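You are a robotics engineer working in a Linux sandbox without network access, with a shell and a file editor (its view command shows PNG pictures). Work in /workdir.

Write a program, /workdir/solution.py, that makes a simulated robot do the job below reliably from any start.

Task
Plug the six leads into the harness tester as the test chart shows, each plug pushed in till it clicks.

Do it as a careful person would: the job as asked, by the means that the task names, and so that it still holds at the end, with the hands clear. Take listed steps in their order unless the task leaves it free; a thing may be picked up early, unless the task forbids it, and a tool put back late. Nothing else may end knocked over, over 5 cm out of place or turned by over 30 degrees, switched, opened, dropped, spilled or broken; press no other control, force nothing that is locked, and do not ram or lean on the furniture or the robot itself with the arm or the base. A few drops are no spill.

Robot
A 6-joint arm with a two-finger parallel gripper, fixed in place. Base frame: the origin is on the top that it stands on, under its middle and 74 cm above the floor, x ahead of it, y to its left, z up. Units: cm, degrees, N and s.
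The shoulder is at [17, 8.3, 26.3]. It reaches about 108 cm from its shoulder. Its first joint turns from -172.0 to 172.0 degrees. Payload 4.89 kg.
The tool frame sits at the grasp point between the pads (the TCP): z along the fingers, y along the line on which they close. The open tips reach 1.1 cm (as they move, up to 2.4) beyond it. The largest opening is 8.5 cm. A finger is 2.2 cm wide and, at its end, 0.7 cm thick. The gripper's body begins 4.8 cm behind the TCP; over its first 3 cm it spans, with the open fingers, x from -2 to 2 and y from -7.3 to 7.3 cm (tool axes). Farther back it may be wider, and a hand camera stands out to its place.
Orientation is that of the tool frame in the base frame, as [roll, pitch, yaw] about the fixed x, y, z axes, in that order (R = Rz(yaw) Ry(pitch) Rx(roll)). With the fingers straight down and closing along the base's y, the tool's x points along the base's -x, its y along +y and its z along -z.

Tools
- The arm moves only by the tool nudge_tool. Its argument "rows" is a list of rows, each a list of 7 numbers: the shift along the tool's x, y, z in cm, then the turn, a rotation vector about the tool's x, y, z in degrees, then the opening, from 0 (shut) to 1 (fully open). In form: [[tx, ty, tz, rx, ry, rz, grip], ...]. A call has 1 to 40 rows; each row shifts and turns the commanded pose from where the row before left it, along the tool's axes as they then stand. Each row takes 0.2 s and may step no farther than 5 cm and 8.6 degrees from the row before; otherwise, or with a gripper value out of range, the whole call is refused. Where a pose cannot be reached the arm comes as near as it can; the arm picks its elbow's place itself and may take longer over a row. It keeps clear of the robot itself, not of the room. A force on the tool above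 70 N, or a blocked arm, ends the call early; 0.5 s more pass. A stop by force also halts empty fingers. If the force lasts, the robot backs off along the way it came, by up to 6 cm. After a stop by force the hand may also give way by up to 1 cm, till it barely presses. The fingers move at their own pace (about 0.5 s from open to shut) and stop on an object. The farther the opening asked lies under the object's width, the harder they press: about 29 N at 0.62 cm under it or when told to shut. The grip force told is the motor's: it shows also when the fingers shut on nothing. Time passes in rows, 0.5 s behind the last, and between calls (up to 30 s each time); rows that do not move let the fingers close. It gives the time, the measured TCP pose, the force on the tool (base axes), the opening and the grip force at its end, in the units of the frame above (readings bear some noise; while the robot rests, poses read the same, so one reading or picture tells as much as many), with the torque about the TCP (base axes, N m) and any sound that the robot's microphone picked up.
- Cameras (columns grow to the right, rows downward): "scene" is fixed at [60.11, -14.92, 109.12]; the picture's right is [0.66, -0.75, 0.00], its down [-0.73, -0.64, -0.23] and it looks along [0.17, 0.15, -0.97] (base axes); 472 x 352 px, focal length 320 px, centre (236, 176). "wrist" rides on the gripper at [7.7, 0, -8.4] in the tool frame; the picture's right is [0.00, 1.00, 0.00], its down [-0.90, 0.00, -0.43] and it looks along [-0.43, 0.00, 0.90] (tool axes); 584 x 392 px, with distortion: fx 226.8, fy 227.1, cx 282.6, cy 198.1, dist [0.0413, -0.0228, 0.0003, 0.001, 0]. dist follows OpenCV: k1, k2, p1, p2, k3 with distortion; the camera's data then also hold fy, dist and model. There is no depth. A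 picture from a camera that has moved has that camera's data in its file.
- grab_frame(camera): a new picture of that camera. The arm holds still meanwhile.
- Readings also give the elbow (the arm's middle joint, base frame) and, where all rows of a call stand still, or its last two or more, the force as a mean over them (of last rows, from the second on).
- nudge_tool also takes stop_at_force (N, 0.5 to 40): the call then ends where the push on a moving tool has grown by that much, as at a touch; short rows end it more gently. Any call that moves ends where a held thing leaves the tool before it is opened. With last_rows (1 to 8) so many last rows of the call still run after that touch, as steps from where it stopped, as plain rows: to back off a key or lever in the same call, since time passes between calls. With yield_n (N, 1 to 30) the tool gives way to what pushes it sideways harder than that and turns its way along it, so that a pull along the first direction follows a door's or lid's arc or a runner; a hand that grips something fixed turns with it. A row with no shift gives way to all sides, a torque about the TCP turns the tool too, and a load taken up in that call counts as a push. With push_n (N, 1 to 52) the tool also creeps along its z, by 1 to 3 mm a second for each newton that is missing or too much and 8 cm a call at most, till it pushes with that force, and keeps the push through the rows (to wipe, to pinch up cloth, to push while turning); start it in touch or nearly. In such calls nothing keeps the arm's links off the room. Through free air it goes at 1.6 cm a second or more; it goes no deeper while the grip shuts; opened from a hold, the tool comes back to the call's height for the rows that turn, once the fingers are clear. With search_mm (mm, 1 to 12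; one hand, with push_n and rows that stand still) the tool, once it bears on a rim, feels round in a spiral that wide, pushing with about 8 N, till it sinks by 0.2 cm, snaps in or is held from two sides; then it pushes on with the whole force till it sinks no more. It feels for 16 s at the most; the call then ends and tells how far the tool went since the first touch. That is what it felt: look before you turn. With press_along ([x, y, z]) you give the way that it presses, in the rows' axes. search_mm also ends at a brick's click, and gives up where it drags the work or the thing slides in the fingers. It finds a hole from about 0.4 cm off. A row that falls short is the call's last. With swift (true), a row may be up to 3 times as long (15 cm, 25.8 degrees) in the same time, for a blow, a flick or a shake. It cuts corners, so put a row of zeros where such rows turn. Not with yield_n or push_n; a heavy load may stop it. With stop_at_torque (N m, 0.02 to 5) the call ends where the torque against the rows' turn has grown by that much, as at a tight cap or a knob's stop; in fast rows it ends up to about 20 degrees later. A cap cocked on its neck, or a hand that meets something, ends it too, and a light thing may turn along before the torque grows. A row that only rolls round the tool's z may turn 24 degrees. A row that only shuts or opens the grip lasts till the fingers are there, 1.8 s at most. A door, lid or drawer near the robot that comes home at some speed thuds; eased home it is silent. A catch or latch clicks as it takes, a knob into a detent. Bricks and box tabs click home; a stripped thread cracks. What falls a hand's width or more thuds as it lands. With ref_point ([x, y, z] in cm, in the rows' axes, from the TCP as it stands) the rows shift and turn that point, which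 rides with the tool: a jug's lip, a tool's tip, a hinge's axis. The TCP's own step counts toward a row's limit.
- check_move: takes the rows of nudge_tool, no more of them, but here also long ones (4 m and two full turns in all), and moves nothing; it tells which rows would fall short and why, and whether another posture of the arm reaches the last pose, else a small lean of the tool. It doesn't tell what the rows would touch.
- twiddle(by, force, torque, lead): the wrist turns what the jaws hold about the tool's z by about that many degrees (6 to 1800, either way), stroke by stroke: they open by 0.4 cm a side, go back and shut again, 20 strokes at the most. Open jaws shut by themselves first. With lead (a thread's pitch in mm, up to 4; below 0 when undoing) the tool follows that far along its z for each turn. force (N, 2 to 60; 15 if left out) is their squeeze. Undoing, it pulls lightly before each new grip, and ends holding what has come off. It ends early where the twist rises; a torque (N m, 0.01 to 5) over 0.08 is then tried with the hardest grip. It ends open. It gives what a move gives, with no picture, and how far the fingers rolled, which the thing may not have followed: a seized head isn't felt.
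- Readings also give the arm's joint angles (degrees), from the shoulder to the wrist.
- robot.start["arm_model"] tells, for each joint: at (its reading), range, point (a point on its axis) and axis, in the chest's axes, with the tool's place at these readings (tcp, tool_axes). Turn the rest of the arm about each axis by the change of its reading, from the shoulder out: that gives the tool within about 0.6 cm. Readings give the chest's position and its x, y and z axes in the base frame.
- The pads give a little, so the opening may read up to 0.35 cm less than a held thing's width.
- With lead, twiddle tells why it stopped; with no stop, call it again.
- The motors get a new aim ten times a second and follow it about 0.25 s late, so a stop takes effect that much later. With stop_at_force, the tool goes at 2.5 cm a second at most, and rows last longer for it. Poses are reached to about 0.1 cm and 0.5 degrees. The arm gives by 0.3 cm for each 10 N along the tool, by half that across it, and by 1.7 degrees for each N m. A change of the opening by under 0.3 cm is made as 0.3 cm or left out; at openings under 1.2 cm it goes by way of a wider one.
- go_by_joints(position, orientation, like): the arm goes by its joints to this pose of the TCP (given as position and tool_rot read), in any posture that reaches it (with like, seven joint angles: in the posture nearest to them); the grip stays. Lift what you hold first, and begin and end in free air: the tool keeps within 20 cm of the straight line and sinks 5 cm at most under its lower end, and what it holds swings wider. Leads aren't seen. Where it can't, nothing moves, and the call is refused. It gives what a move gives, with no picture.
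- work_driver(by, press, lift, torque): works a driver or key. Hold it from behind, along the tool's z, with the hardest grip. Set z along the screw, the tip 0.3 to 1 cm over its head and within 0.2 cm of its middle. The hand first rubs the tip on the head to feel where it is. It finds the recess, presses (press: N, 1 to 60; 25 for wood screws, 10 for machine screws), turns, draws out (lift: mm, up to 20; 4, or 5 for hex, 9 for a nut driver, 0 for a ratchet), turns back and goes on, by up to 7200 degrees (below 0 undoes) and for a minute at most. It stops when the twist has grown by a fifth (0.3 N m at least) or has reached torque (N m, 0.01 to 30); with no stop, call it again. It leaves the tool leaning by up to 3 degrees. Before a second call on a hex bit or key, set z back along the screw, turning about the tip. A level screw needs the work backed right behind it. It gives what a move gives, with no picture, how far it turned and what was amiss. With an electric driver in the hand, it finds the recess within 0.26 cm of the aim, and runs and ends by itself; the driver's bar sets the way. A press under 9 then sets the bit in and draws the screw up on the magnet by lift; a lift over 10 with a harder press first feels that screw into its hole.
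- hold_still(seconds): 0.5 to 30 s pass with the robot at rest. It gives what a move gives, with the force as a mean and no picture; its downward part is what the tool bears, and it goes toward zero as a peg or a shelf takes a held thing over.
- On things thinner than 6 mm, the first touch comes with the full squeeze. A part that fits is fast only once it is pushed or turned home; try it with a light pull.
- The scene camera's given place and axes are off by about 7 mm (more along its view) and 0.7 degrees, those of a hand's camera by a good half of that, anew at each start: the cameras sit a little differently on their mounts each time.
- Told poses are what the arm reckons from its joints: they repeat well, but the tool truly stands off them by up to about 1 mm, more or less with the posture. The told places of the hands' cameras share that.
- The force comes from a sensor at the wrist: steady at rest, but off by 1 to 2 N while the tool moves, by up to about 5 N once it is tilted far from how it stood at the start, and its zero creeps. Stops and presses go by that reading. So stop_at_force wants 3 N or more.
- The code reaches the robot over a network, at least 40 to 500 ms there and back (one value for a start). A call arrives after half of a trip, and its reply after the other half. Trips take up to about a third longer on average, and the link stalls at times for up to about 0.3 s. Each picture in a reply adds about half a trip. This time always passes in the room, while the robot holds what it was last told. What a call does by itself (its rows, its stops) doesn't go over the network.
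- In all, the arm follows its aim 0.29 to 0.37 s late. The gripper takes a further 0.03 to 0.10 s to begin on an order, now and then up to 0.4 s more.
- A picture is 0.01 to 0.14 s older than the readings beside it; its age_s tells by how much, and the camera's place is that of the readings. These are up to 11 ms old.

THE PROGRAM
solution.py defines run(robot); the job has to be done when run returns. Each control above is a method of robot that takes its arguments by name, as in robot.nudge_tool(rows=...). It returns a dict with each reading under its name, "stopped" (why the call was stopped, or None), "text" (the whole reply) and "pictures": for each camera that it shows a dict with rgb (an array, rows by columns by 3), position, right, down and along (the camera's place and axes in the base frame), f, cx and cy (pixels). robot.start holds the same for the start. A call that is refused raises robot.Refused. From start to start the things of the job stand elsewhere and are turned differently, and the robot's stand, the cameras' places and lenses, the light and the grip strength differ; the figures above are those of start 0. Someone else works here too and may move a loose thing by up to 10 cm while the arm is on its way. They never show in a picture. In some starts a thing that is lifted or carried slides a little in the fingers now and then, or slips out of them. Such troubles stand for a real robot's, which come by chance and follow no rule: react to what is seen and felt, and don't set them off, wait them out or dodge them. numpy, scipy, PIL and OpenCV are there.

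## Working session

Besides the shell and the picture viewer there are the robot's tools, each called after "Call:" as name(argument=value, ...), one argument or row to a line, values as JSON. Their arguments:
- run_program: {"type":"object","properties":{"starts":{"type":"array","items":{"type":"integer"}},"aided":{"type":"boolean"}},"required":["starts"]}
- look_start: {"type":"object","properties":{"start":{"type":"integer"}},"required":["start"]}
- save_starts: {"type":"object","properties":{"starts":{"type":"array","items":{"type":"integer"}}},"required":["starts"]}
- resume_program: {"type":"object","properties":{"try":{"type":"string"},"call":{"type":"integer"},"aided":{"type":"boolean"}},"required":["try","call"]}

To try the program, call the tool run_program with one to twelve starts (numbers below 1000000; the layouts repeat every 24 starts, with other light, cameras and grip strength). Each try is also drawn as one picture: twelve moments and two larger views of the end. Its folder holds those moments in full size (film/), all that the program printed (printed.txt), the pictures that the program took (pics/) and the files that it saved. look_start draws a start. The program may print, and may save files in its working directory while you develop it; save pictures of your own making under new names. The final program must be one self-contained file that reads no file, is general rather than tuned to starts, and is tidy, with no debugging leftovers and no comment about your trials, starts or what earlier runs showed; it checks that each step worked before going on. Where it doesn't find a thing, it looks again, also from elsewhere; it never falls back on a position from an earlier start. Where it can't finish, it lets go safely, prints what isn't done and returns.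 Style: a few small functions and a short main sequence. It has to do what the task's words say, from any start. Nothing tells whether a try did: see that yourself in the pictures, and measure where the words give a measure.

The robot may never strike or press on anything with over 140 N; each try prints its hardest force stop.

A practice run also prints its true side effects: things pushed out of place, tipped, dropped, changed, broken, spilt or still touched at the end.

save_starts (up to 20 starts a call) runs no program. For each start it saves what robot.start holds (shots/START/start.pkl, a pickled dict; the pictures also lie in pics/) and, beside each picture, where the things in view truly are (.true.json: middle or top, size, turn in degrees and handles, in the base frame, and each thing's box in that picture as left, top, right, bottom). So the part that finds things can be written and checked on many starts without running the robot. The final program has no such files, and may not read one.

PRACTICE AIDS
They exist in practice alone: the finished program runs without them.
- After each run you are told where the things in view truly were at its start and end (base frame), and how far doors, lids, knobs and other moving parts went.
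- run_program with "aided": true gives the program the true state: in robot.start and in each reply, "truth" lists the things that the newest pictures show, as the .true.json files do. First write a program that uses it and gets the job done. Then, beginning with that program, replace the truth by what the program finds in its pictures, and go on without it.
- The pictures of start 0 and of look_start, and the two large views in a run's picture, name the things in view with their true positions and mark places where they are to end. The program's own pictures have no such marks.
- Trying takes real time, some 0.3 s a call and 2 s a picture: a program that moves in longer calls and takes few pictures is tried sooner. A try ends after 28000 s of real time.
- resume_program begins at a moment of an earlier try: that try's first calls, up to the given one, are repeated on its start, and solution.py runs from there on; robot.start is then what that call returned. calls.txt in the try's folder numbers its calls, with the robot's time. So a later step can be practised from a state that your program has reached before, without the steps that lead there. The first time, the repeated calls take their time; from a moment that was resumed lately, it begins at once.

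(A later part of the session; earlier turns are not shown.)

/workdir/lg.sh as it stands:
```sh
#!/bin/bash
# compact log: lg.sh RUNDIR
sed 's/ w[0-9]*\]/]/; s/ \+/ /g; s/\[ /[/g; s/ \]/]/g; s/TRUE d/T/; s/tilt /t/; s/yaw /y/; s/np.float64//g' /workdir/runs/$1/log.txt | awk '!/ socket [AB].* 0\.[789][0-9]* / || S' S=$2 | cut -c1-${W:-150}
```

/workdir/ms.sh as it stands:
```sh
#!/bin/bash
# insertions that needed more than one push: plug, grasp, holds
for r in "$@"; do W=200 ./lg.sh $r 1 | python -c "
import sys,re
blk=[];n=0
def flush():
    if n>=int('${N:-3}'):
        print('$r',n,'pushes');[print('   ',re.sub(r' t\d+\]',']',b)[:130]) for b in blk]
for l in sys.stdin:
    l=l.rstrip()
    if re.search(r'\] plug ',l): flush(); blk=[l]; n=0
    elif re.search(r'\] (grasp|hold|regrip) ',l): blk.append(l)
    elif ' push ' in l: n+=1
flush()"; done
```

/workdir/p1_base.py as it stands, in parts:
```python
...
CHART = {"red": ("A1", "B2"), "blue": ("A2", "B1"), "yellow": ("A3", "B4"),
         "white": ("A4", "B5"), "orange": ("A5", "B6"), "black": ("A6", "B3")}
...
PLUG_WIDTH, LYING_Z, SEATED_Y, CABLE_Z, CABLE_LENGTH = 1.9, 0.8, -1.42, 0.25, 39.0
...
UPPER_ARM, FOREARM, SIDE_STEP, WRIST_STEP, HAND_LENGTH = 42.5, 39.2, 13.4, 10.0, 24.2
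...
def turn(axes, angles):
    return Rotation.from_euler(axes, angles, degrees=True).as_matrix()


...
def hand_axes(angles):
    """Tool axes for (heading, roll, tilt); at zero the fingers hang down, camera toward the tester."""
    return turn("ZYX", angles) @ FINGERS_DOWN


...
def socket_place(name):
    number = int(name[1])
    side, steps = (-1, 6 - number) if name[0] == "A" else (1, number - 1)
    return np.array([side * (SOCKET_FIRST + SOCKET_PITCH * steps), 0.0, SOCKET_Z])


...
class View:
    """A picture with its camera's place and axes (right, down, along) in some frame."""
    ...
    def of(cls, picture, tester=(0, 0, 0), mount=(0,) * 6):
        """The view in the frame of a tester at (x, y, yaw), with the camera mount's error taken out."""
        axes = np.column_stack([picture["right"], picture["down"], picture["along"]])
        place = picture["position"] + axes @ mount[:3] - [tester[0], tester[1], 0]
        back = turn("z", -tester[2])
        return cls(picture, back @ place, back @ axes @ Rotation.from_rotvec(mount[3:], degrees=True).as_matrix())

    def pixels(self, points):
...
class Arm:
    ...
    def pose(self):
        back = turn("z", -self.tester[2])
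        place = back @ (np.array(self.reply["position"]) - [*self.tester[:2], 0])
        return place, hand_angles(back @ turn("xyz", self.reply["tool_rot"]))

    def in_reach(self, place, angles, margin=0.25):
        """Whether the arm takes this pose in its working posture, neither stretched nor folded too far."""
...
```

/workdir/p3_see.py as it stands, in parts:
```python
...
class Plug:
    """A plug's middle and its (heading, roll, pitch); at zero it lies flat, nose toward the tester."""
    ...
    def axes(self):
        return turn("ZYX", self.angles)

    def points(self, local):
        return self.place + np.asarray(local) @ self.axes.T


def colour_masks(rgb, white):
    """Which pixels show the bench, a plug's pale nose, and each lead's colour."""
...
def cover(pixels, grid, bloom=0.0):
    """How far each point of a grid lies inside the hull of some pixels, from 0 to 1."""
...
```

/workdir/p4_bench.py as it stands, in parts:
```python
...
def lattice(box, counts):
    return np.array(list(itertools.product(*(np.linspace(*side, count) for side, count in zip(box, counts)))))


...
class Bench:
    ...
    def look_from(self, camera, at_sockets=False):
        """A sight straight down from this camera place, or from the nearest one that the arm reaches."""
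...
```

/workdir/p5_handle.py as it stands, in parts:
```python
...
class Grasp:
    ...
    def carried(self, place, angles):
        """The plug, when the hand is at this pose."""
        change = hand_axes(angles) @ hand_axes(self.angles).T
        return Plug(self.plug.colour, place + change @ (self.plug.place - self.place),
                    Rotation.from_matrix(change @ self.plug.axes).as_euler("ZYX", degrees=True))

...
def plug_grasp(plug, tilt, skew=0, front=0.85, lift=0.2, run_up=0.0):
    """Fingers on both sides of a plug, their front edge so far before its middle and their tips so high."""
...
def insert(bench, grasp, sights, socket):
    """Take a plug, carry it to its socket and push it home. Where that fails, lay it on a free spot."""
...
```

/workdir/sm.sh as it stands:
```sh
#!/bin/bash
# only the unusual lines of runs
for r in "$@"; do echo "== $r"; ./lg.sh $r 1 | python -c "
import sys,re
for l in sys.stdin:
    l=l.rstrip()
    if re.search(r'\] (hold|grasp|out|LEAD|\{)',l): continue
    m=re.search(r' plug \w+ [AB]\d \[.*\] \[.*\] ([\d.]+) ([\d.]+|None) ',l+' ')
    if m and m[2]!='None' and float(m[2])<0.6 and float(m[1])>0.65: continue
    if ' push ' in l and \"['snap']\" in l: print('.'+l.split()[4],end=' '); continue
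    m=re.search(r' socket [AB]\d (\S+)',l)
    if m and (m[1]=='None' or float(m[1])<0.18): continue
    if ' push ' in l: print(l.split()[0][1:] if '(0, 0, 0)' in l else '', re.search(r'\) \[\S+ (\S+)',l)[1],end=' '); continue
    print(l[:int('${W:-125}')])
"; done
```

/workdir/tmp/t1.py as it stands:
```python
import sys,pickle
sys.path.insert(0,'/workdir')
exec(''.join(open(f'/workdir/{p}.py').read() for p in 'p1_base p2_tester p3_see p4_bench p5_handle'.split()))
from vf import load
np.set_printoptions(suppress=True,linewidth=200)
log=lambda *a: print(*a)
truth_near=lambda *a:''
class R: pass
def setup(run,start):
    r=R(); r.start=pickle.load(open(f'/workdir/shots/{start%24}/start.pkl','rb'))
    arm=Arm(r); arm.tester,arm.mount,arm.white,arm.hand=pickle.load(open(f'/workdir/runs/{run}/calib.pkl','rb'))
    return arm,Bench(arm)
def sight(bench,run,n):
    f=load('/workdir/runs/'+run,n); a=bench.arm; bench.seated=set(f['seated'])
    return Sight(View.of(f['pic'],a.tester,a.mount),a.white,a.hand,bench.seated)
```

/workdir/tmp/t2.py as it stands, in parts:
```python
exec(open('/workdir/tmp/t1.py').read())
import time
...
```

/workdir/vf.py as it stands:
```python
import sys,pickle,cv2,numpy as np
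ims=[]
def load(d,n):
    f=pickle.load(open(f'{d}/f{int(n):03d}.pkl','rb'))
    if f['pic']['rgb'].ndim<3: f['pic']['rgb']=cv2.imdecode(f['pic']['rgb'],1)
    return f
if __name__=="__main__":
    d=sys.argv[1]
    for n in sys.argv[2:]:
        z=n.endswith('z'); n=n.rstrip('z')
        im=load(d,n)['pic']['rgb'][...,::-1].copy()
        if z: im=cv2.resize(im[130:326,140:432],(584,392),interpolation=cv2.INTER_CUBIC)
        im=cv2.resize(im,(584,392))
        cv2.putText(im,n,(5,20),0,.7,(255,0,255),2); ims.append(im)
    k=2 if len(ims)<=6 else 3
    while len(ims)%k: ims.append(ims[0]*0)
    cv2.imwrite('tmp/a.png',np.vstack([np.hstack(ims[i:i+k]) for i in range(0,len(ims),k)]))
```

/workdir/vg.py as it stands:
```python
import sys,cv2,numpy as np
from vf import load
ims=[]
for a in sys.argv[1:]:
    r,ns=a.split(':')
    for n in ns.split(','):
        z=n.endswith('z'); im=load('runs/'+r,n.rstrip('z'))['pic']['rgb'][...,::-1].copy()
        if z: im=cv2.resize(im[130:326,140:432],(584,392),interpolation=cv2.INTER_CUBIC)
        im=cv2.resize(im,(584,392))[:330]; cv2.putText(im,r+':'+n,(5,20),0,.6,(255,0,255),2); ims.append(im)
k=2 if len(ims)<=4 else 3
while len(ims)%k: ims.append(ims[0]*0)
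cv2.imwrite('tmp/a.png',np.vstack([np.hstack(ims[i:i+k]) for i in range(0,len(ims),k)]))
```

View /workdir/tmp/a.png

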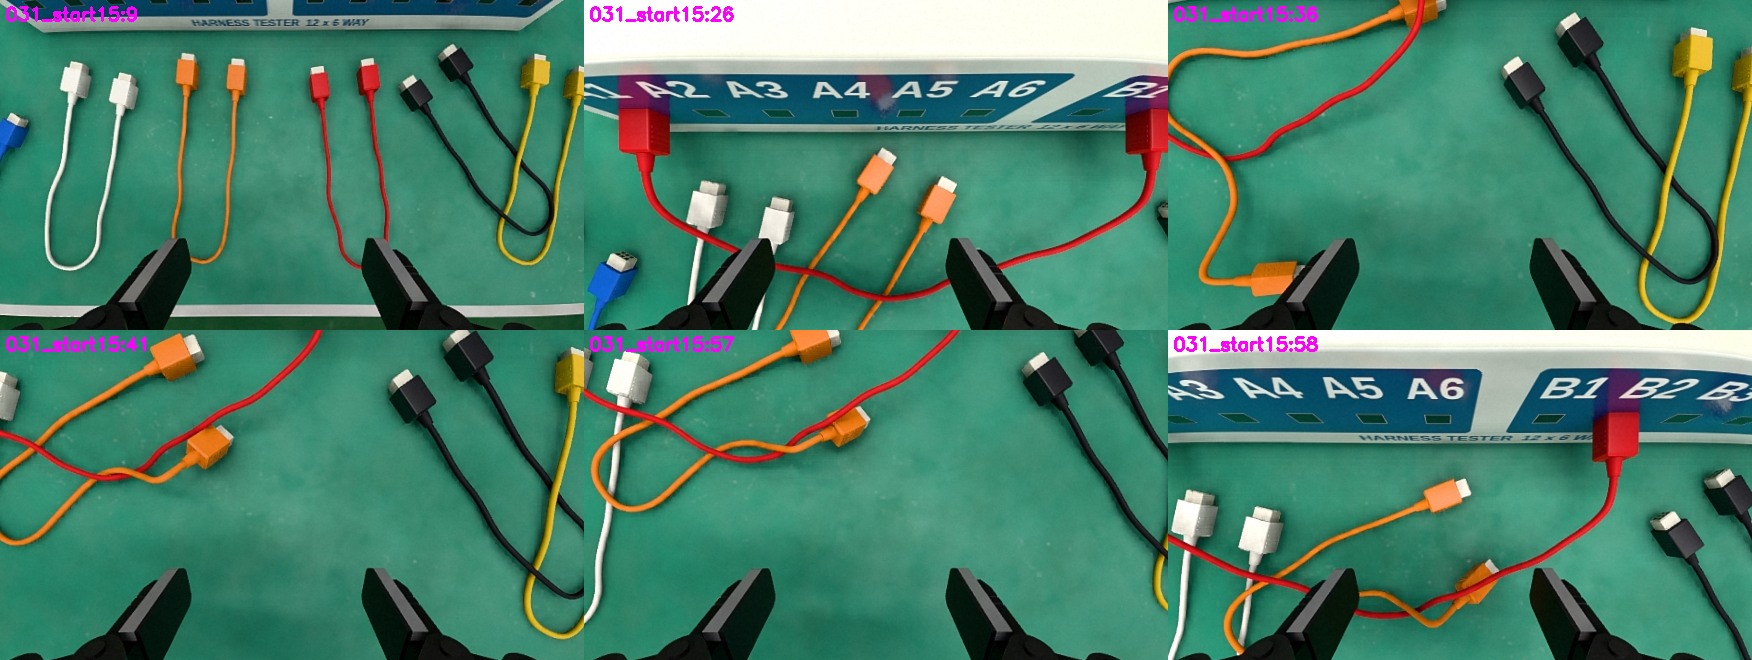

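```bash
cd /workdir && W=118 ./sm.sh 031_start23 | sed 's/ T\[.*//' | head -48;  W=330 ./lg.sh 031_start23 1 | grep  '{\|LEAD' | cut -c1-330 | head -4; W=110 ./sm.sh 031_start{12,13,16,18,19,20,21,22} | sed 's/ T\[.*//' | grep -v 'tamp B6 \[\]$'
```

```text
== 031_start23
c46 0.09 .B6 [c55 f15 t124] tamp B6 [] p[24.3 -4.77 6.21] a
.A5 .A1 c121 0.53 .B2 .A6 .B3 .B5 .A4 .B1 .A2 .A3 [c303 f83 t830] plug yellow B4 [14.65 -12.41 0.95] [-65.3 -0. -4.7] 0.83 0.85
c315 -0.06 c317 -0.02 c319 0.11 c321 0.06 c323 0.21 c325 0.22 c327 0.27  0.27  0.97 c333 1.11  1.19  0.96 c339 1.13  1.21 [c340 f85 t948] failed the plug gave way in the fingers at B4
[c341 f85 t950] lay down [-0.5 -22.7 0.8] [-91. 0. 0.] 0
[c342 f85 t950] ['heard: pop']
[c346 f85 t971] TROUBLE the plug gave way in the fingers at B4
[c371 f97 t1005] plug yellow B4 [-0.52 -22.85 0.8] [-71. 0. 0.] 0.75 0.6
[c379 f98 t1033] caught p[15.03 -11.06 10.2] a[-0.4 0.2 32.] F[-6.4 1.5 -2.8]
[c385 f99 t1059] ['heard: pop, snap']
c385 1. [c431 f121 t1140] plug orange B6 [-6.88 -1.69 1.61] [-62.9 -0. -24.7] 0.52 None
[c435 f123 t1147] pull orange 3.38 0.85 [-9.1 -14. 4.2] [-12. 0. 5.] lift 0.7 to [-16.8 -15.2 0.8] [-91. 0. 0.]
[c439 f123 t1162] pinch 0.32
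[c467 f135 t1218] plug orange B6 [-5.63 -9.35 0.92] [39.4 0. -6.7] 0.64 0.98
[c473 f136 t1234] TROUBLE the orange plug is not in its place between the fingers
[c508 f152 t1295] plug orange B6 [-5.05 -10.09 1.06] [44.4 0. -4.7] 0.6 1.5
[c512 f154 t1302] pull orange 2.47 0.76 [-2.4 -17.2 4.4] [-12. 0. 25.] lift 4.0 to [3.8 -8.4 0.8] [16. 0. 0.]
[c516 f154 t1319] pinch 0.35
[c543 f166 t1379] plug orange B6 [-1.63 -12.71 1.19] [81.8 -0. -16.9] 0.61 2.76
[c547 f168 t1386] pull orange 2.47 0.79 [2.8 -17.6 4.9] [-12. 0. 5.] lift 0.7 to [-5.5 -22.2 0.8] [117. 0. 0.]
[c551 f168 t1404] pinch 0.32
[c560 f171 t1421] plug orange A5 [-12.05 -13.94 0.98] [-23.9 -0. -8.6] 0.86 0.76
.A5 [c580 f176 t1477] plug orange B6 [-3.43 -16.67 1.07] [90.1 -0. 13.2] 0.88 1.51
[c584 f178 t1483] pull orange 0.98 0.46 [-3.1 -24.5 2.5] [102. 0. 5.] lift 0.7 to [-8.4 -24.2 0.8] [118. 0. 0.]
[c588 f178 t1504] pinch 0.32
[c589 f178 t1508] pull stopped p[-4.21 -29.51 3.31] a[124.7 -0.4 4.5] F[-1.1 2.4 -0.6]
[c617 f190 t1561] plug orange B6 [-0.84 -14.61 0.8] [38.9 0. 0.] 0.62 0.79
[c622 f190 t1574] stopped: stopped in row 1: the force on the tool passed its limit at 70 N (the readings are from aft
[c623 f191 t1575] TROUBLE the orange plug is not in its place between the fingers
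[c654 f205 t1635] plug orange B6 [-2.05 -13.22 1.2] [42.6 0. 10.3] 0.39 1.59
[c658 f207 t1641] pull orange 2.04 0.37 [0.6 -20.5 2.5] [-9. 0. 5.] lift 0.7 to [13.9 -12.1 0.8] [1. 0. 0.]
[c662 f207 t1660] pinch 0.35
[c671 f210 t1681] plug orange B6 [11.07 -11.85 0.8] [15.9 0. 0.] 0.73 0.75
[c679 f211 t1710] caught p[18.95 -12.33 9.93] a[-5.9 0.2 46.9] F[-3.8 1.9 -3.7]
[c682 f211 t1731] caught p[19.78 -10.05 10.22] a[-6.8 0. 47.1] F[-4.4 0.6 -3.4]
[c682 f211 t1731] failed the orange plug did not get to B6
[c682 f211 t1731] lay down [15. -18.6 0.8] [2. 0. 0.] 0
[c683 f211 t1740] lay down [16.9 -15.6 0.8] [-7. 0. 0.] 0
[c684 f211 t1743] lay down [11. -11.8 0.8] [12. 0. 0.] 0
[c688 f211 t1760] TROUBLE the orange plug did not get to B6
[c699 f216 t1774] plug orange B6 [10.6 -11.64 0.8] [27.7 0. 0.] 0.78 0.76
[c705 f217 t1789] failed the orange plug did not get to B6
[c705 f217 t1789] lay down [16.9 -14.1 0.8] [1. 0. 0.] 0
[c710 f217 t1814] TROUBLE the orange plug did not get to B6
[c721 f222 t1831] plug orange B6 [15.72 -12.92 0.8] [2.9 0. 0.] 0.77 1.01
[c726 f222 t1845] TROUBLE the orange plug is not between the fingers
[c739 f227 t1866] plug orange B6 [15.74 -10.44 0.8] [8. 0. 0.] 0.84 0.9
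[c744 f228 t1876] TROUBLE the orange plug is not in its place between the fingers
[c27 f10 t41] {'red': ([(4, -5, -16), (9, -7, -19)],), 'blue': ([(-31, -18, -28), (-26, -21, -28)],), 'yellow': ([(32, -6, 1), (26, -6, 1)],), 'white': ([(-20, -8, 23), (-25, -10, 28)],), 'orange': ([(-1, -14, -15), (-6, -13, -13)],), 'black': ([(20, -12, 11), (14, -13, 11)],)}
[c27 f10 t41] LEAD orange
[c82 f23 t179] {'red': ([(4, -5, -15), (9, -7, -19)], 'orange'), 'blue': ([(-31, -18, -28), (-26, -21, -28)],), 'yellow': ([(31, -6, 1), (26, -6, 2)],), 'white': ([(-20, -8, 22), (-25, -10, 28)],), 'black': ([(20, -12, 10), (14, -13, 12)],)}
[c82 f23 t179] LEAD red
== 031_start12
[c33 f13 t49] plug orange B6 [0.27 -12.77 0.8] [8.2 0. 0.] 0.84 0.78
c46 0.71 [c55 f15 t109] tamp B6 ['snap'] p[24.4 -4.62 6.1] a
c78 0.74 .A5 .A1 c126 0.4 .B2 [c163 f50 t338] TROUBLE the black plug is not between the fingers
[c198 f66 t386] plug black A6 [3.43 -12.86 0.8] [12.1 0. 0.] 0.58 0.55
.A6 [c237 f80 t467] plug black B3 [11.68 -12.64 0.8] [-0.3 0. 0.] 0.6 0.45
[c242 f80 t476] TROUBLE the black plug is not between the fingers
.B3 .B5 c315 0.49 .A4 .B1 .A2 [c374 f119 t782] plug yellow A3 [29.7 -2.39 0.8] [-33.8 0. 0.] 0.9 None
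[c378 f121 t788] pull yellow 1.64 0.25 [27. -6.4 2.7] [-34. 0. 25.] lift 4.0 to [27.6 -10. 0.8] [-44. 0. 0.]
[c382 f121 t805] pinch 0.35
.A3 .B4 [c443 f138 t951] SEATED 12 []
== 031_start13
c44 0.38  0.32 .A6 .B3 [c78 f26 t148] plug red A1 [2.36 -11.7 0.8] [9.1 0. 0.] 0.85 0.85
.A1 .B2 .B6 [c153 f44 t366] tamp B6 [] p[24.34 -4.68 5.99] a
[c162 f47 t378] plug orange A5 [-9.5 -2.74 0.98] [61. -0. -5.6] 0.81 None
[c166 f49 t383] pull orange 2.68 0.97 [-2.4 -7.3 3.] [35. 0. 25.] lift 0.7 to [-6.3 -7.4 0.8] [71. 0. 0.]
[c170 f49 t397] pinch 0.28
.A5 .B5 .A4 .B1 .A2 .A3 .B4 [c344 f98 t834] socket B2 0.23
[c353 f100 t849] tamp B2 [] p[7.74 -4.7 6.09] a
[c376 f109 t876] SEATED 12 []
== 031_start16
.A1 .B2 c90 0.23 c92 -0.02 .A6 .B3 [c126 f39 t258] plug orange B6 [-3.84 -9.35 0.8] [2.9 0. 0.] 0.75 0.96
[c130 f41 t264] pull orange 2.13 0.47 [-3. -22.6 2.5] [7. 0. 5.] lift 0.7 to [-15.9 -17.5 0.8] [45. 0. 0.]
[c134 f41 t279] pinch 0.28
[c144 f44 t300] plug orange B6 [-10.53 -18.27 0.8] [-16.5 0. 0.] 0.73 1.24
.B6 [c164 f46 t361] tamp B6 [] p[24.38 -4.83 6.02] a
.A5 [c204 f58 t448] TROUBLE the white plug is not in its place between the fingers
c236 -0.02 c238 0.39  0.34 .B5 [c253 f71 t577] TROUBLE the white plug is not in its place between the fingers
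.A4 .B1 .A2 [c336 f97 t756] plug yellow A3 [26.78 -10.26 0.8] [-0.6 0. 0.] 0.9 None
[c340 f99 t762] pull yellow 1.04 0.43 [26.4 -18. 2.7] [-30. 0. 25.] lift 0.7 to [11.7 -17.6 0.8] [46. 0. 0.]
[c344 f99 t773] pinch 0.35
.A3 .B4 [c407 f116 t942] SEATED 12 []
== 031_start18
[c40 f14 t70] caught p[-3.64 -4.03 5.42] a[16.9 0. 47.] F[-0.4 -3.9 -1.6]
[c41 f14 t71] caught p[-3.65 -4.03 5.49] a[16.8 -0.1 47.] F[0.6 -3.6 -2.]
[c42 f14 t72] caught p[-3.56 -4.04 5.57] a[16.8 -0.1 47.1] F[0.3 -4.3 -0.8]
[c42 f14 t72] failed the orange plug did not get to B6
[c43 f14 t75] lay down [-14.5 -20.8 0.8] [63. 0. 0.] 0
[c48 f14 t95] TROUBLE the orange plug did not get to B6
.B6 [c82 f23 t175] tamp B6 [] p[24.32 -4.82 6.19] a
c103 -0.23 .A5 .B5 .A4 [c165 f47 t381] plug red A1 [1.87 -6.23 0.8] [36.1 0. 0.] 0.76 1.14
[c169 f49 t388] pull red 1.91 0.19 [5.3 -11.5 2.5] [24. 0. 5.] lift 0.7 to [-0.9 -23.7 0.8] [78. 0. 0.]
[c173 f49 t408] pinch 0.32
[c174 f49 t411] pull stopped p[5.29 -14.71 3.26] a[34.1 -0.1 5.2] F[0.2 1.3 -0.3]
.A1 c236 -0.02 c238 -0. c240 0.05 c242 0.03 c244 0.35 .B2 .B1 .A2 .A3 .B4 [c354 f101 t882] plug black A6 [8.29 -17.34 0.8] [-4.5 0. 0.] 0.53 0.57
.A6 .B3 [c404 f116 t986] SEATED 12 []
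== 031_start19
.B6 .A5 .A1 [c100 f31 t228] plug red B2 [9.82 -2.09 0.8] [-55. 0. 0.] 0.74 None
[c104 f33 t235] pull red 1.55 0.34 [5.8 -4.9 2.7] [-55. 0. 25.] lift 0.7 to [7.2 -7. 0.8] [-65. 0. 0.]
[c108 f33 t252] pinch 0.36
.B2 .A6 .B3 .A3 [c216 f63 t533] TROUBLE the yellow plug is not in its place between the fingers
c242 0.11 c244 -0.05 c246 -0.05 c248 0.47  0.42  0.36 [c259 f70 t642] tamp B4 ['snap'] p[16.18 -4.85 6.12] a
[c286 f82 t679] plug white B5 [-23.82 -2.84 0.8] [-6.5 0. 0.] 0.53 1.24
[c290 f84 t687] pull white 0.51 0.17 [-24.9 -12.1 2.5] [-7. 0. 5.] lift 0.7 to [-22.7 -15.5 0.8] [-17. 0. 0.]
[c294 f84 t705] pinch 0.36
.B5 .A4 [c355 f101 t878] plug blue B1 [-10.11 -3.98 4.] [-14.8 0. -7.2] 0.87 None
[c359 f103 t885] pull blue 0.84 0.39 [-12.3 -16.9 2.5] [10. 0. 5.] lift 0.7 to [-16.4 -17.8 0.8] [-5. 0. 0.]
[c363 f103 t898] pinch 0.29
.B1 .A2 [c422 f120 t1019] SEATED 12 []
== 031_start20
.A1 .B2 .A6 .B3 .B6 [c143 f41 t342] tamp B6 [] p[24.28 -4.84 5.96] a
.A5 .A3 .B4 .B5 .A4 .B1 .A2 [c325 f92 t826] SEATED 12 []
== 031_start21
.B6 .A5 .B5 .A4 .A1 c156 0.42 .B2 .B1 .A2 .A3 c249 -0.08 c251 -0.05 c253 0.34  0.34  0.29 c257 -0.09 c259 -0.08 c261 0.09 c263 -0.07 c265 -0.07 c267 -0.08 c269 0.05 c271 -0.06 [c271 f72 t742] failed the plug did not enter B4
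[c272 f72 t744] lay down [15.6 -16.8 0.8] [-108. 0. 0.] 0
[c276 f72 t761] TROUBLE the plug did not enter B4
.B4 [c329 f94 t871] plug black B3 [21.81 -7.13 0.8] [-12. 0. 0.] 0.44 1.59
[c333 f96 t880] pull black 0.44 0.15 [20.1 -15.3 2.5] [-12. 0. 5.] lift 0.7 to [22.2 -17.4 0.8] [-22. 0. 0.]
[c337 f96 t901] pinch 0.36
.A6 .B3 [c398 f113 t1063] SEATED 12 []
== 031_start22
.A1 .B2 .B6 c114 0.49 .A5 .A3 .B4 .A6 .B3 [c223 f66 t541] plug white B5 [-18.7 -14.32 0.8] [-20.9 0. 0.] 0.75 1.21
[c227 f68 t548] pull white 0.22 0.06 [-20.5 -19.3 2.5] [-17. 0. 5.] lift 0.7 to [-21.9 -15.8 0.8] [-11. 0. 0.]
[c231 f68 t567] pinch 0.32
[c244 f73 t586] plug white B5 [-21.95 -15.74 0.8] [-1.9 0. 0.] 0.67 0.66
[c250 f74 t600] TROUBLE the white plug is not in its place between the fingers
.B5 .A4 .B1 c347 -0.05 c349 -0.05 .A2 [c370 f110 t871] SEATED 12 []
```

```bash
cd /workdir && N=3 ./ms.sh 031_start{12,13,15,16,17,18,19,20,21,22,23} | sed 's/\[c[0-9]* f/[f/'; grep -h -B1 'not in its place' runs/031_start*/log.txt | grep hold | sed 's/ t[0-9]* w[0-9]*\]/]/; s/  */ /g' | cut -c1-130
```

```text
031_start13 3 pushes
    [f13] plug black A6 [8.1 -4.33 0.8] [-1.7 0. 0.] 0.79 0.05
    [f13] grasp [-1.7 0. 32.] 2.75 run-up 0 0.05 1.89
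    [f14] hold 1.89 slid -0.01 turned -0.1 0.72 -2 T[-0.02 0.17 -0.05] y-2 t90 z [0.0, 1.6]
    [f15] hold 1.91 slid -0.07 turned -0.3 0.78 0 T[-0.02 0.17 -0.12] y0 t98 z [4.7, 7.0]
031_start15 10 pushes
    [f109] plug red B2 [-1.64 -10.48 0.8] [14.1 0. 0.] 0.69 0.46 T[0.09 -0.03 0.1] y14 t96 z [-0.1, 1.9]
    [f109] grasp [14.1 0. 47.] 2.75 run-up -2.3 0.46 1.86
    [f110] hold 1.86 slid 0.07 turned 0.0 0.72 14 T[-0. -0.03 0.17] y15 t96 z [-0.1, 2.0]
    [f111] hold 1.86 slid -0.03 turned 0.1 0.73 0 T[-0.07 -0.12 0.16] y1 t97 z [5.4, 7.5]
031_start16 3 pushes
    [f26] plug black A6 [20.18 -4.4 0.8] [11.8 0. 0.] 0.82 0.26
    [f26] grasp [-2.2 0. 22.] 3.31 run-up 0 0.26 1.93
    [f27] hold 1.93 slid 0.02 turned -0.0 0.72 -2
    [f28] hold 1.93 slid 0.0 turned 0.8 0.8 0
031_start16 4 pushes
    [f65] plug white B5 [-14.18 -3.82 0.8] [-16.1 0. 0.] 0.9 0.17 T[-0.04 -0.12 0.] y-16 t90 z [0.0, 1.6]
    [f65] grasp [-16.1 0. 40.] 2.75 run-up 0 0.17 1.88
    [f66] hold 1.88 slid 0.0 turned 0.3 0.79 -16 T[-0.05 -0.01 -0.07] y-16 t90 z [0.0, 1.6]
    [f67] hold 1.88 slid 0.01 turned -0.6 0.81 0 T[0.04 -0.01 -0.07] y0 t97 z [4.7, 6.9]
031_start18 6 pushes
    [f66] plug red B2 [4.3 -3.2 1.33] [-14.7 -0. -17.7] 0.9 0.13 T[0.03 -0.04 0.07] y-14 t70 z [-0.3, 3.0]
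    [f66] grasp [-14.7 0. 22.3] 2.75 run-up 0 0.13 1.92
    [f67] hold 1.92 slid -0.03 turned 1.1 0.77 -15 T[-0.05 -0.07 -0.11] y-13 t72 z [-0.3, 2.7]
    [f68] hold 1.92 slid -0.0 turned 0.3 0.79 1 T[-0.01 -0. -0.12] y1 t89 z [5.1, 6.7]
031_start19 6 pushes
    [f68] plug yellow B4 [11.53 -18.92 0.8] [-81.1 0. 0.] 0.87 0.23 T[0.06 -0.06 0.] y-81 t88 z [0.0, 1.7]
    [f68] grasp [-81.1 0. 22.] 2.75 run-up -2.3 0.23 1.92
    [f69] hold 1.92 slid 0.38 turned -1.1 0.8 -81 T[0.45 0.06 0.04] y-83 t90 z [0.0, 1.7]
    [f70] hold 1.92 slid 0.14 turned -0.2 0.8 0 T[-0.03 0.13 -0.02] y-0 t90 z [4.9, 6.6]
031_start21 13 pushes
    [f70] plug yellow B4 [20.88 -15.05 0.8] [-99.3 0. 0.] 0.85 0.52 T[-0.02 -0.12 0.1] y-99 t90 z [0.0, 1.8]
    [f70] grasp [-99.3 0. 22.] 2.75 run-up 6 0.52 1.92
    [f71] hold 1.92 slid 0.06 turned 1.0 0.79 -100 T[0.03 0.03 0.06] y-98 t89 z [0.0, 1.7]
    [f72] hold 1.92 slid -0.06 turned -0.1 0.77 0 T[-0.02 -0.11 0.13] y0 t89 z [5.1, 6.8]
031_start22 3 pushes
    [f101] plug blue A2 [-21.52 -16.31 0.8] [76.4 0. 0.] 0.87 0.0 T[-0.07 0.07 0.] y76 t90 z [0.0, 1.6]
    [f101] grasp [76.4 0. 22.] 2.75 run-up 0 0.0 1.89
    [f102] hold 1.89 slid -0.08 turned 0.2 0.78 76 T[-0.05 -0.02 -0.05] y76 t90 z [0.0, 1.6]
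    [f103] hold 1.92 slid 0.08 turned 0.7 0.75 0 T[-0.03 0.12 -0.08] y0 t90 z [4.9, 6.6]
031_start23 14 pushes
    [f83] plug yellow B4 [14.65 -12.41 0.95] [-65.3 -0. -4.7] 0.83 0.85 T[-0.11 0.03 -0.05] y-66 t86 z [-0.1, 1.9]
    [f83] grasp [-65.3 0. 27.3] 2.75 run-up -2.3 0.85 2.0
    [f84] hold 2.0 slid -0.05 turned -7.5 0.63 -65 T[-0.06 -0.19 -0.28] y-72 t90 z [-0.1, 2.0]
    [f85] hold 2.0 slid -0.07 turned 1.0 0.56 0 T[0.06 -0.04 -0.34] y-1 t95 z [4.3, 6.7]
[c580 f182] hold 1.94 slid 0.0 turned 0.0 0.0 1 TRUE d[-0.07 -0.09 -0.02] yaw 2 tilt 68 z [-0.3, 2.9]
[c204 f58] hold 1.88 slid 0.77 turned -1.9 0.59 -11 TRUE d[ 0.31 1.39 -0.09] yaw -13 tilt 89 z [0.0, 1.7]
[c253 f71] hold 1.93 slid -0.59 turned -1.1 0.78 48 TRUE d[ 0.52 -0.44 0.1 ] yaw 48 tilt 86 z [-0.1, 1.9]
[c211 f62] hold 1.87 slid -0.56 turned 2.3 0.65 -78 TRUE d[-0.54 -0.12 -0.01] yaw -78 tilt 90 z [0.0, 1.7]
[c216 f63] hold 1.96 slid 0.65 turned -1.9 0.8 -75 TRUE d[0.73 0.11 0.16] yaw -77 tilt 90 z [0.0, 1.7]
[c250 f74] hold 1.92 slid -0.62 turned 1.3 0.67 -2 TRUE d[ 0.05 -0.66 0.07] yaw -1 tilt 90 z [0.0, 1.6]
[c473 f136] hold 1.91 slid -0.67 turned -1.9 0.28 39 TRUE d[ 0.6 -0.78 0.07] yaw -138 tilt 82 z [-0.1, 2.1]
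[c623 f191] hold 2.0 slid 0.65 turned -7.1 -0.0 38 TRUE d[-1.81 1.24 -0.03] yaw -137 tilt 102 z [-0.3, 2.3]
[c744 f228] hold 1.91 slid 0.58 turned -3.4 0.81 8 TRUE d[-0.08 0.64 0.33] yaw -176 tilt 105 z [-0.3, 2.4]
```

```bash
cd /workdir && python vg.py 031_start23:82,84,85,96,98 031_start21:72; grep -h 'push B4' runs/031_start23/log.txt | head -13 | sed 's/ t[0-9]* w[0-9]*\]/]/; s/  */ /g' | cut -c1-80
```

```text
[c315 f85] push B4 (0, 0, 0) [ 0.1 -0.06 -0.03] 2.0 [] True [-0. 0. 0.]
[c317 f85] push B4 (0, 0, 0) [-0.03 -0.02 -0.4 ] 2.0 [] True [-0. 0. 0.]
[c319 f85] push B4 (0, 0, 0) [-0.07 0.11 0.19] 1.97 [] True [-0. 0. 0.]
[c321 f85] push B4 (0, 0, 0) [ 0.2 0.06 -0.01] 1.97 [] True [-0. 0. 0.]
[c323 f85] push B4 (0, 0, 0) [0.05 0.21 0.44] 1.97 [] True [-0. 0. 0.]
[c325 f85] push B4 (0, 0, 0) [0.06 0.22 0.06] 1.97 [] True [-0. -4. 0.]
[c327 f85] push B4 (0, 0, 0) [ 0.02 0.27 -0.21] 1.91 [] True [-0. 4. 0.]
[c328 f85] push B4 (0, 0, 6) [ 0.04 0.27 -0.14] 1.91 [] True [-0. 4. 0.]
[c329 f85] push B4 (0, 0, -6) [ 0.12 0.97 -0.13] 1.91 [] True [-0. 4. 0.]
[c333 f85] push B4 (0, 0, 0) [ 0.1 1.11 -0.48] 1.91 [] True [-0. 0. 0.]
[c334 f85] push B4 (0, 0, 6) [ 0.05 1.19 -0.47] 1.91 [] True [-0. 0. 0.]
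[c335 f85] push B4 (0, 0, -6) [ 0.01 0.96 -0.68] 1.91 [] True [-0. 0. 0.]
[c339 f85] push B4 (0, 0, 0) [0.02 1.13 0.5 ] 1.91 [] True [-0. 0. 0.]
```

View /workdir/tmp/a.png

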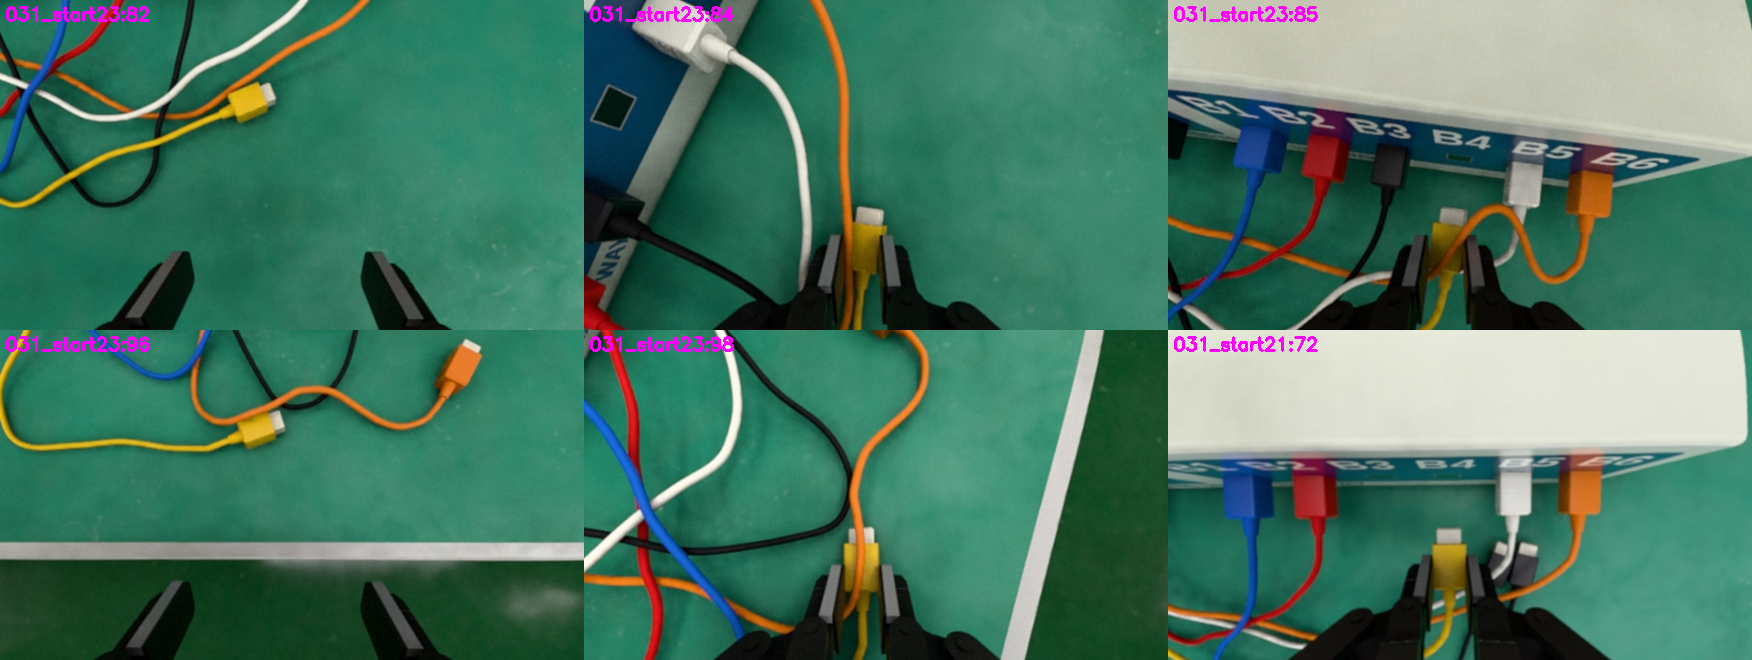

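```bash
cd /workdir && cat > tmp/t3.py <<'EOF'
exec(open('/workdir/tmp/t1.py').read())
import glob,re
rows=[]
for d in sorted(glob.glob('/workdir/runs/03[01]_start*')):
    run=d.split('/')[-1]; arm,b=setup(run,int(run.split('start')[1]))
    L=open(d+'/log.txt').read().split('\n'); plug=None
    for l in L:
        l=re.sub(r'\[\s+','[',l)
        m=re.search(r'\] plug (\w+) \w+ \[(.*?)\] \[(.*?)\]',l)
        if m: plug=Plug(m[1],np.array(m[2].split(),float),np.array(m[3].split(),float)); first=True
        m=re.search(r'f(\d+) .*\] hold (\S+) slid (\S+)',l)
        if m and first:
            first=False; n=int(m[1]); f=load(d,n); arm.reply=dict(f['reply']); place,ang=arm.pose()
            tilt=ang[2]-plug.angles[2]
            view=View.of(f['pic'],arm.tester,arm.mount)
            g=plug_grasp(Plug(plug.colour,plug.place,np.array([ang[0],ang[1],plug.angles[2]])),tilt)
            p=g.carried(place,ang); p=replace(p,place=p.points([0,(plug.place-p.place)@p.axes[:,1]+float(m[3]),0]))
            masks=colour_masks(f['pic']['rgb'],arm.white)
            pts=p.points(lattice(((-0.75,0.75),(-1.0,1.2),(0.8,0.8)),(16,23,1))); px=view.pixels(pts).round().astype(int)
            sh={c:masks[c][px[:,1],px[:,0]].mean() for c in CHART}
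            o=max((v,c) for c,v in sh.items() if c!=plug.colour)
            rows.append((round(o[0],2),o[1],plug.colour,round(sh[plug.colour],2),run,n))
rows.sort(reverse=True); print(len(rows))
for r in rows[:42]: print(*r)
pickle.dump(rows,open('/workdir/tmp/cover.pkl','wb'))
EOF
python tmp/t3.py 2>&1 | tail -45 | paste - - | column -t; cat > tmp/t4.py <<'EOF'
exec(open('/workdir/tmp/t1.py').read())
for run,st in (('031_start14',14),('031_start19',19),('031_start22',22)):
    arm,b=setup(run,st); print(run,arm.tester,arm.shoulder)
    class Stop(Exception): pass
    def tr(pose,o): print(pose[0].round(1),pose[1],'base',(turn('z',arm.tester[2])@pose[0]+[*arm.tester[:2],0]).round(1)); raise Stop
    b.travel=tr
    for x in (-28,-18,28):
        try: b.look_from(np.array([x,-2.5,19.]))
        except Stop: pass
EOF
python tmp/t4.py
```

```text
031_start14 [10.54808606 45.97732542 89.98527905] [ 5.99 -0.02 26.32]
[-30.8  -5.9   8.5] (0, 15, 25) base [16.5 15.2  8.5]
[-18.   -5.9   8.1] (0, 0, 25) base [16.5 28.   8.1]
[28.  -5.9  8.1] (0, 0, 25) base [16.5 74.   8.1]
031_start19 [15.43250945 50.98729575 90.04090532] [ 6.01 -0.01 26.29]
[-28.   -5.9   8.1] (0, 0, 25) base [21.4 23.   8.1]
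[-18.   -5.9   8.1] (0, 0, 25) base [21.4 33.   8.1]
[28.  -5.9  8.1] (0, 0, 25) base [21.3 79.   8.1]
031_start22 [ 45.55495013 -23.58856985 134.94836225] [ 6.01  0.   26.29]
[-28.   -5.9   8.1] (0, 0, 25) base [ 69.5 -39.2   8.1]
[-18.   -5.9   8.1] (0, 0, 25) base [ 62.5 -32.1   8.1]
[28.  -5.9  8.1] (0, 0, 25) base [30.   0.4  8.1]bash: column: command not found
```

```bash
cd /workdir && python - <<'EOF'
import pickle
rows=pickle.load(open('tmp/cover.pkl','rb')); print(len(rows))
for i in range(0,44,2): print('   |   '.join(' '.join(map(str,r)).replace('_start','/') for r in rows[i:i+2]))
s=pickle.load(open('shots/14/start.pkl','rb')); print(s['arm_model']['range'], s['joint angles']); 
for p,a in zip(s['arm_model']['point'],s['arm_model']['axis']): print(p,a)
EOF
ls runs/031_start14/film | head -20
```

```text
321
1.0 white black 0.0 031/15 182   |   0.84 white black 1.0 031/19 45
0.76 black white 0.92 030/4 71   |   0.73 white black 1.0 031/18 108
0.71 black white 0.88 030/4 79   |   0.68 black white 0.77 031/13 66
0.65 black white 0.77 031/16 77   |   0.64 black white 0.53 030/2 81
0.58 black white 0.8 030/6 147   |   0.57 black white 0.84 030/10 70
0.57 black white 0.8 030/7 40   |   0.57 black white 0.7 031/21 32
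0.55 black white 0.82 030/11 32   |   0.54 black white 0.78 031/22 74
0.53 black white 0.89 031/20 66   |   0.51 white black 1.0 030/5 65
0.51 black white 0.85 031/17 166   |   0.49 black white 0.88 030/5 73
0.48 yellow black 0.54 030/6 225   |   0.48 black white 0.83 031/20 71
0.45 black white 0.89 030/4 84   |   0.43 black white 0.97 031/16 71
0.42 black white 0.96 031/21 27   |   0.42 black white 0.9 030/0 76
0.4 black white 0.87 031/14 66   |   0.4 black white 0.86 030/9 104
0.39 yellow black 0.62 030/6 212   |   0.39 black white 0.77 030/2 76
0.38 white black 1.0 031/19 50   |   0.36 black white 0.89 031/19 88
0.35 black white 0.93 031/14 71   |   0.34 orange black 0.65 030/3 56
0.32 black white 0.97 031/18 40   |   0.31 white orange 0.62 031/23 136
0.31 red orange 0.69 031/15 59   |   0.31 orange yellow 0.69 031/23 98
0.29 black white 0.94 030/0 71   |   0.29 black white 0.93 030/1 246
0.28 yellow orange 0.39 031/23 191   |   0.26 orange black 0.75 031/12 86
0.25 orange yellow 0.75 031/23 84   |   0.24 black white 0.83 031/16 58
0.21 black white 0.97 030/3 94   |   0.21 black orange 0.79 031/13 53
[[-170.0, 170.0], [-95.0, 112.0], [0.0, 0.0], [2.0, 164.0], [-66.0, 273.0], [-170.0, 170.0], [-175.0, 175.0]] [24.8, 0.0, 0.0, 101.5, 101.5, 90.0, 24.8]
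[6.0, 0.0, 0.0] [0.0, 0.0, 1.0]
[0.22, 12.53, 0.0] [-0.4189, 0.908, 0.0]
[0.22, 12.53, 0.0] [0.0, 0.0, 0.0]
[5.71, 0.64, 42.5] [-0.4189, 0.908, 0.0]
[40.58, 16.72, 34.66] [0.4189, -0.908, 0.0]
[35.26, 28.26, 34.66] [-0.908, -0.4189, 0.0016]
[44.33, 32.45, 24.64] [-0.0018, 0.0001, -1.0]
00_0s.png
01_24s.png
02_55s.png
03_100s.png
04_134s.png
05_180s.png
06_231s.png
07_294s.png
08_370s.png
09_522s.png
10_656s.png
11_810s.png
```

View /workdir/runs/031_start14/film.png

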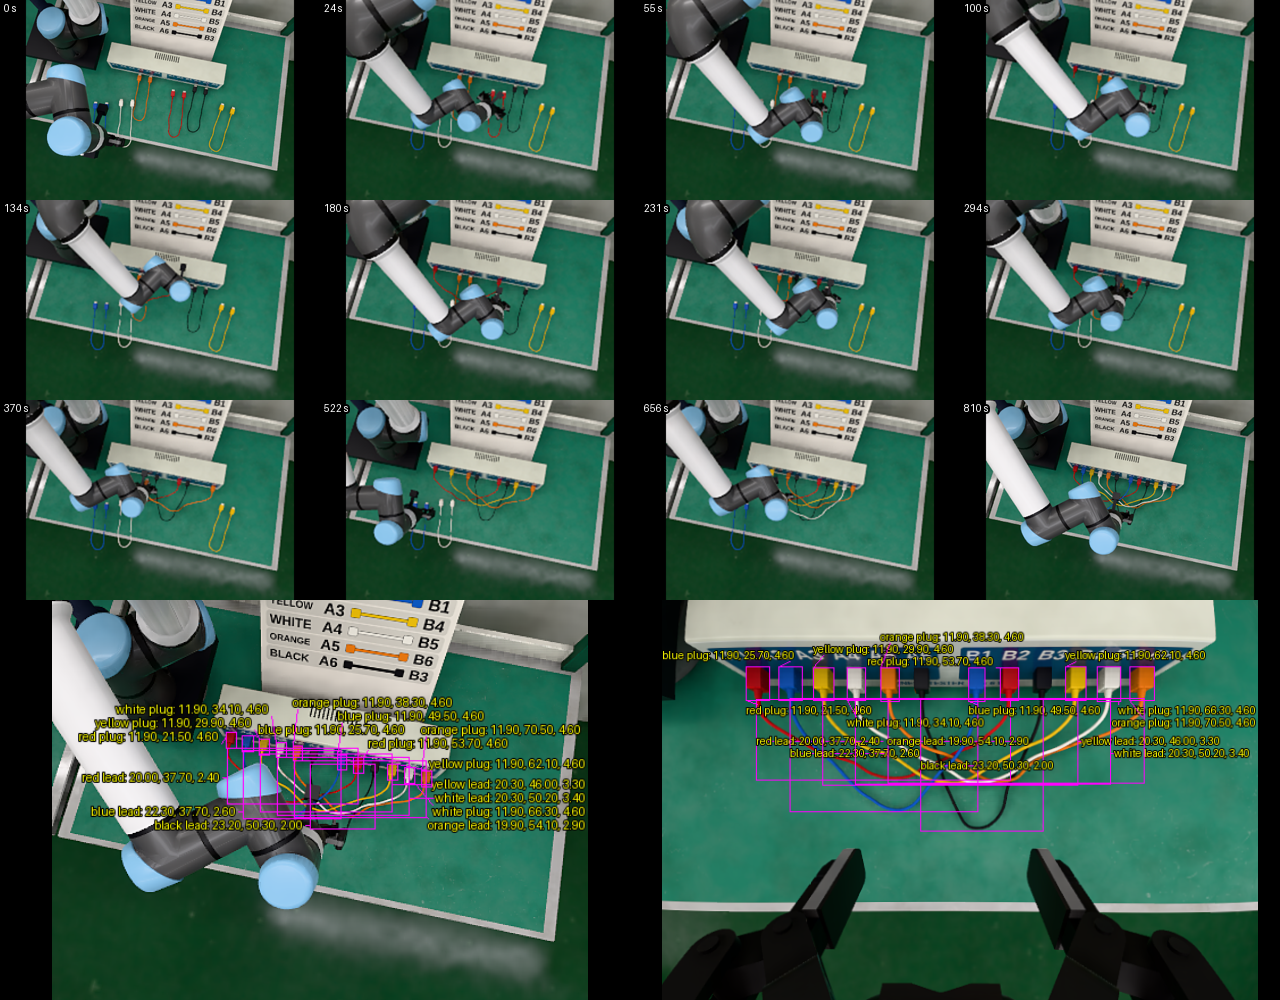

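```bash
cd /workdir && cat > tmp/t4.py <<'EOF'
exec(open('/workdir/tmp/t1.py').read())
import glob
def span(self,place,angles):
    forth = turn("z", self.tester[2]); axes = forth @ hand_axes(angles)
    wrist = forth @ place + [*self.tester[:2], 0] - HAND_LENGTH * axes[:, 2] - self.shoulder
    radius = np.hypot(*wrist[:2]); swing = np.arctan2(wrist[1], wrist[0]) - np.arcsin(SIDE_STEP / radius)
    side = np.array([-np.sin(swing), np.cos(swing), 0.0]); link = np.cross(axes[:, 2], side); link /= np.linalg.norm(link)
    v=wrist - SIDE_STEP * side - WRIST_STEP * link
    return np.round([np.linalg.norm(v),v[2],radius],1)
arm,b=setup('031_start14',14)
print('blocked goal',span(arm,np.array([-30.8,-5.9,8.5]),(0,15,25)))
for s in ('A1','A2'):
  for t in (10,22,32,40):
    g=plug_grasp(Plug('red',socket_place(s)+[0,SEATED_Y,0],np.zeros(3)),t); print(s,t,span(arm,*g.pose),arm.in_reach(*g.pose),end=' | ')
  print()
out=[]
for d in sorted(glob.glob('/workdir/runs/03[01]_start*')):
    run=d.split('/')[-1]; arm,b=setup(run,int(run.split('start')[1]))
    for f in glob.glob(d+'/f*.pkl'):
        r=pickle.load(open(f,'rb'))['reply']; arm.reply=r; p,a=arm.pose(); out.append((*span(arm,p,a),run,f[-8:],p.round(),a.round()))
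out.sort(key=lambda o:o[0]); last=None
for o in out[:40]:
    if o[0]!=last: print(*o)
    last=o[0]
EOF
python tmp/t4.py | head -24; python - <<'EOF'
import pickle
rows=pickle.load(open('/workdir/tmp/cover.pkl','rb'))
rows=[r for r in rows if {r[1],r[2]}!={'black','white'}]
for i in range(0,24,2): print('   |   '.join(' '.join(map(str,r)).replace('_start','/') for r in rows[i:i+2]))
EOF
```

```text
blocked goal [19.2  8.1 29.4]
A1 10 [11.6  5.6 24.1] False | A1 22 [15.3  6.3 26.9] False | A1 32 [18.6  5.9 29.5] True | A1 40 [21.3  5.1 31.5] True | 
A2 10 [15.5  5.5 27.9] False | A2 22 [18.8  6.1 30.3] True | A2 32 [21.8  5.7 32.7] True | A2 40 [24.3  4.9 34.5] True | 
17.7 6.7 29.5 030_start3 f101.pkl [-41.  -8.   9.] [-0.  0. 25.]
18.8 -4.7 31.0 031_start15 f196.pkl [-32. -13.   3.] [-29.  -0.  47.]
19.4 8.2 29.5 031_start14 f086.pkl [-31.  -6.   9.] [-0. 14. 25.]
19.6 -3.0 32.3 031_start16 f085.pkl [-31. -14.   3.] [-33.  -0.  32.]
19.7 6.9 31.2 030_start7 f052.pkl [-39. -12.   9.] [-0. -0. 25.]
20.4 -5.0 32.7 030_start5 f086.pkl [-29. -13.   3.] [-35.   0.  40.]
20.5 6.3 32.1 031_start22 f110.pkl [28. -6.  8.] [ 0.  0. 25.]
20.7 6.8 32.3 030_start11 f060.pkl [-38. -12.   9.] [-0. -0. 25.]
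21.2 6.6 32.9 030_start2 f095.pkl [-37. -10.   9.] [ 0. -0. 25.]
21.3 7.3 32.4 031_start14 f085.pkl [-20.  -6.   8.] [-1.  0. 22.]
21.5 7.1 32.9 030_start1 f253.pkl [-37. -14.   9.] [-0. -0. 25.]
21.6 -4.6 33.5 030_start3 f102.pkl [-34.  -1.   3.] [-7. -0. 47.]
21.8 7.2 32.1 031_start14 f015.pkl [-25.  -7.   8.] [-0.  0. 32.]
22.2 7.2 33.5 031_start15 f195.pkl [-37. -14.   9.] [-0. -0. 25.]
22.9 7.7 34.0 030_start6 f154.pkl [-37. -19.   9.] [ 0. -0. 25.]
23.0 7.1 34.3 031_start16 f084.pkl [-36. -14.   9.] [-0. -0. 25.]
23.4 -0.8 35.9 031_start18 f075.pkl [-36.   0.   3.] [-32.  -0.  10.]
23.6 6.4 35.2 030_start4 f091.pkl [-35.  -8.   9.] [-0. -0. 25.]
23.7 -4.5 35.5 030_start4 f092.pkl [-30.  -8.   3.] [-17.   0.  47.]
23.8 13.8 32.1 031_start18 f077.pkl [-38. -11.  16.] [ 0. -0. 25.]
24.0 7.0 35.4 031_start12 f106.pkl [-35. -14.   9.] [-0. -0. 25.]
0.48 yellow black 0.54 030/6 225   |   0.39 yellow black 0.62 030/6 212
0.34 orange black 0.65 030/3 56   |   0.31 white orange 0.62 031/23 136
0.31 red orange 0.69 031/15 59   |   0.31 orange yellow 0.69 031/23 98
0.28 yellow orange 0.39 031/23 191   |   0.26 orange black 0.75 031/12 86
0.25 orange yellow 0.75 031/23 84   |   0.21 black orange 0.79 031/13 53
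0.19 red white 0.74 031/15 145   |   0.19 orange red 0.81 030/9 50
0.19 black red 0.8 030/9 55   |   0.14 orange black 0.85 031/15 132
0.12 red orange 0.88 030/1 65   |   0.12 orange yellow 0.88 031/15 234
0.12 black orange 0.88 031/23 211   |   0.08 black red 0.91 030/5 14
0.05 orange red 0.95 031/15 110   |   0.04 red blue 0.94 030/10 104
0.03 black red 0.92 030/10 220   |   0.02 black orange 0.98 031/23 172
0.01 red orange 0.99 030/9 14   |   0.01 orange red 0.99 031/20 14
```

```bash
cd /workdir && cat > tmp/mont.py <<'EOF'
import sys,cv2,numpy as np
sys.path.insert(0,'/workdir')
from vf import load
ims=[]
for a in sys.argv[1:]:
    r,n=a.split(':'); r=r.replace('/','_start')
    im=load('/workdir/runs/'+r,n)['pic']['rgb'][...,::-1][170:330,215:345].copy(); im=cv2.resize(im,None,fx=1.8,fy=1.8,interpolation=cv2.INTER_CUBIC)
    cv2.putText(im,a,(3,16),0,.55,(255,0,255),2); ims.append(im)
while len(ims)%7: ims.append(ims[0]*0)
cv2.imwrite('/workdir/tmp/a.png',np.vstack([np.hstack(ims[i:i+7]) for i in range(0,len(ims),7)]))
EOF
python tmp/mont.py 030/3:56 031/12:86 031/13:53 031/15:145 030/9:50 030/9:55 031/15:132 030/1:65 030/5:14 031/23:211 030/2:81 030/4:71 031/19:45 031/15:182
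```

```text
(no output)
```

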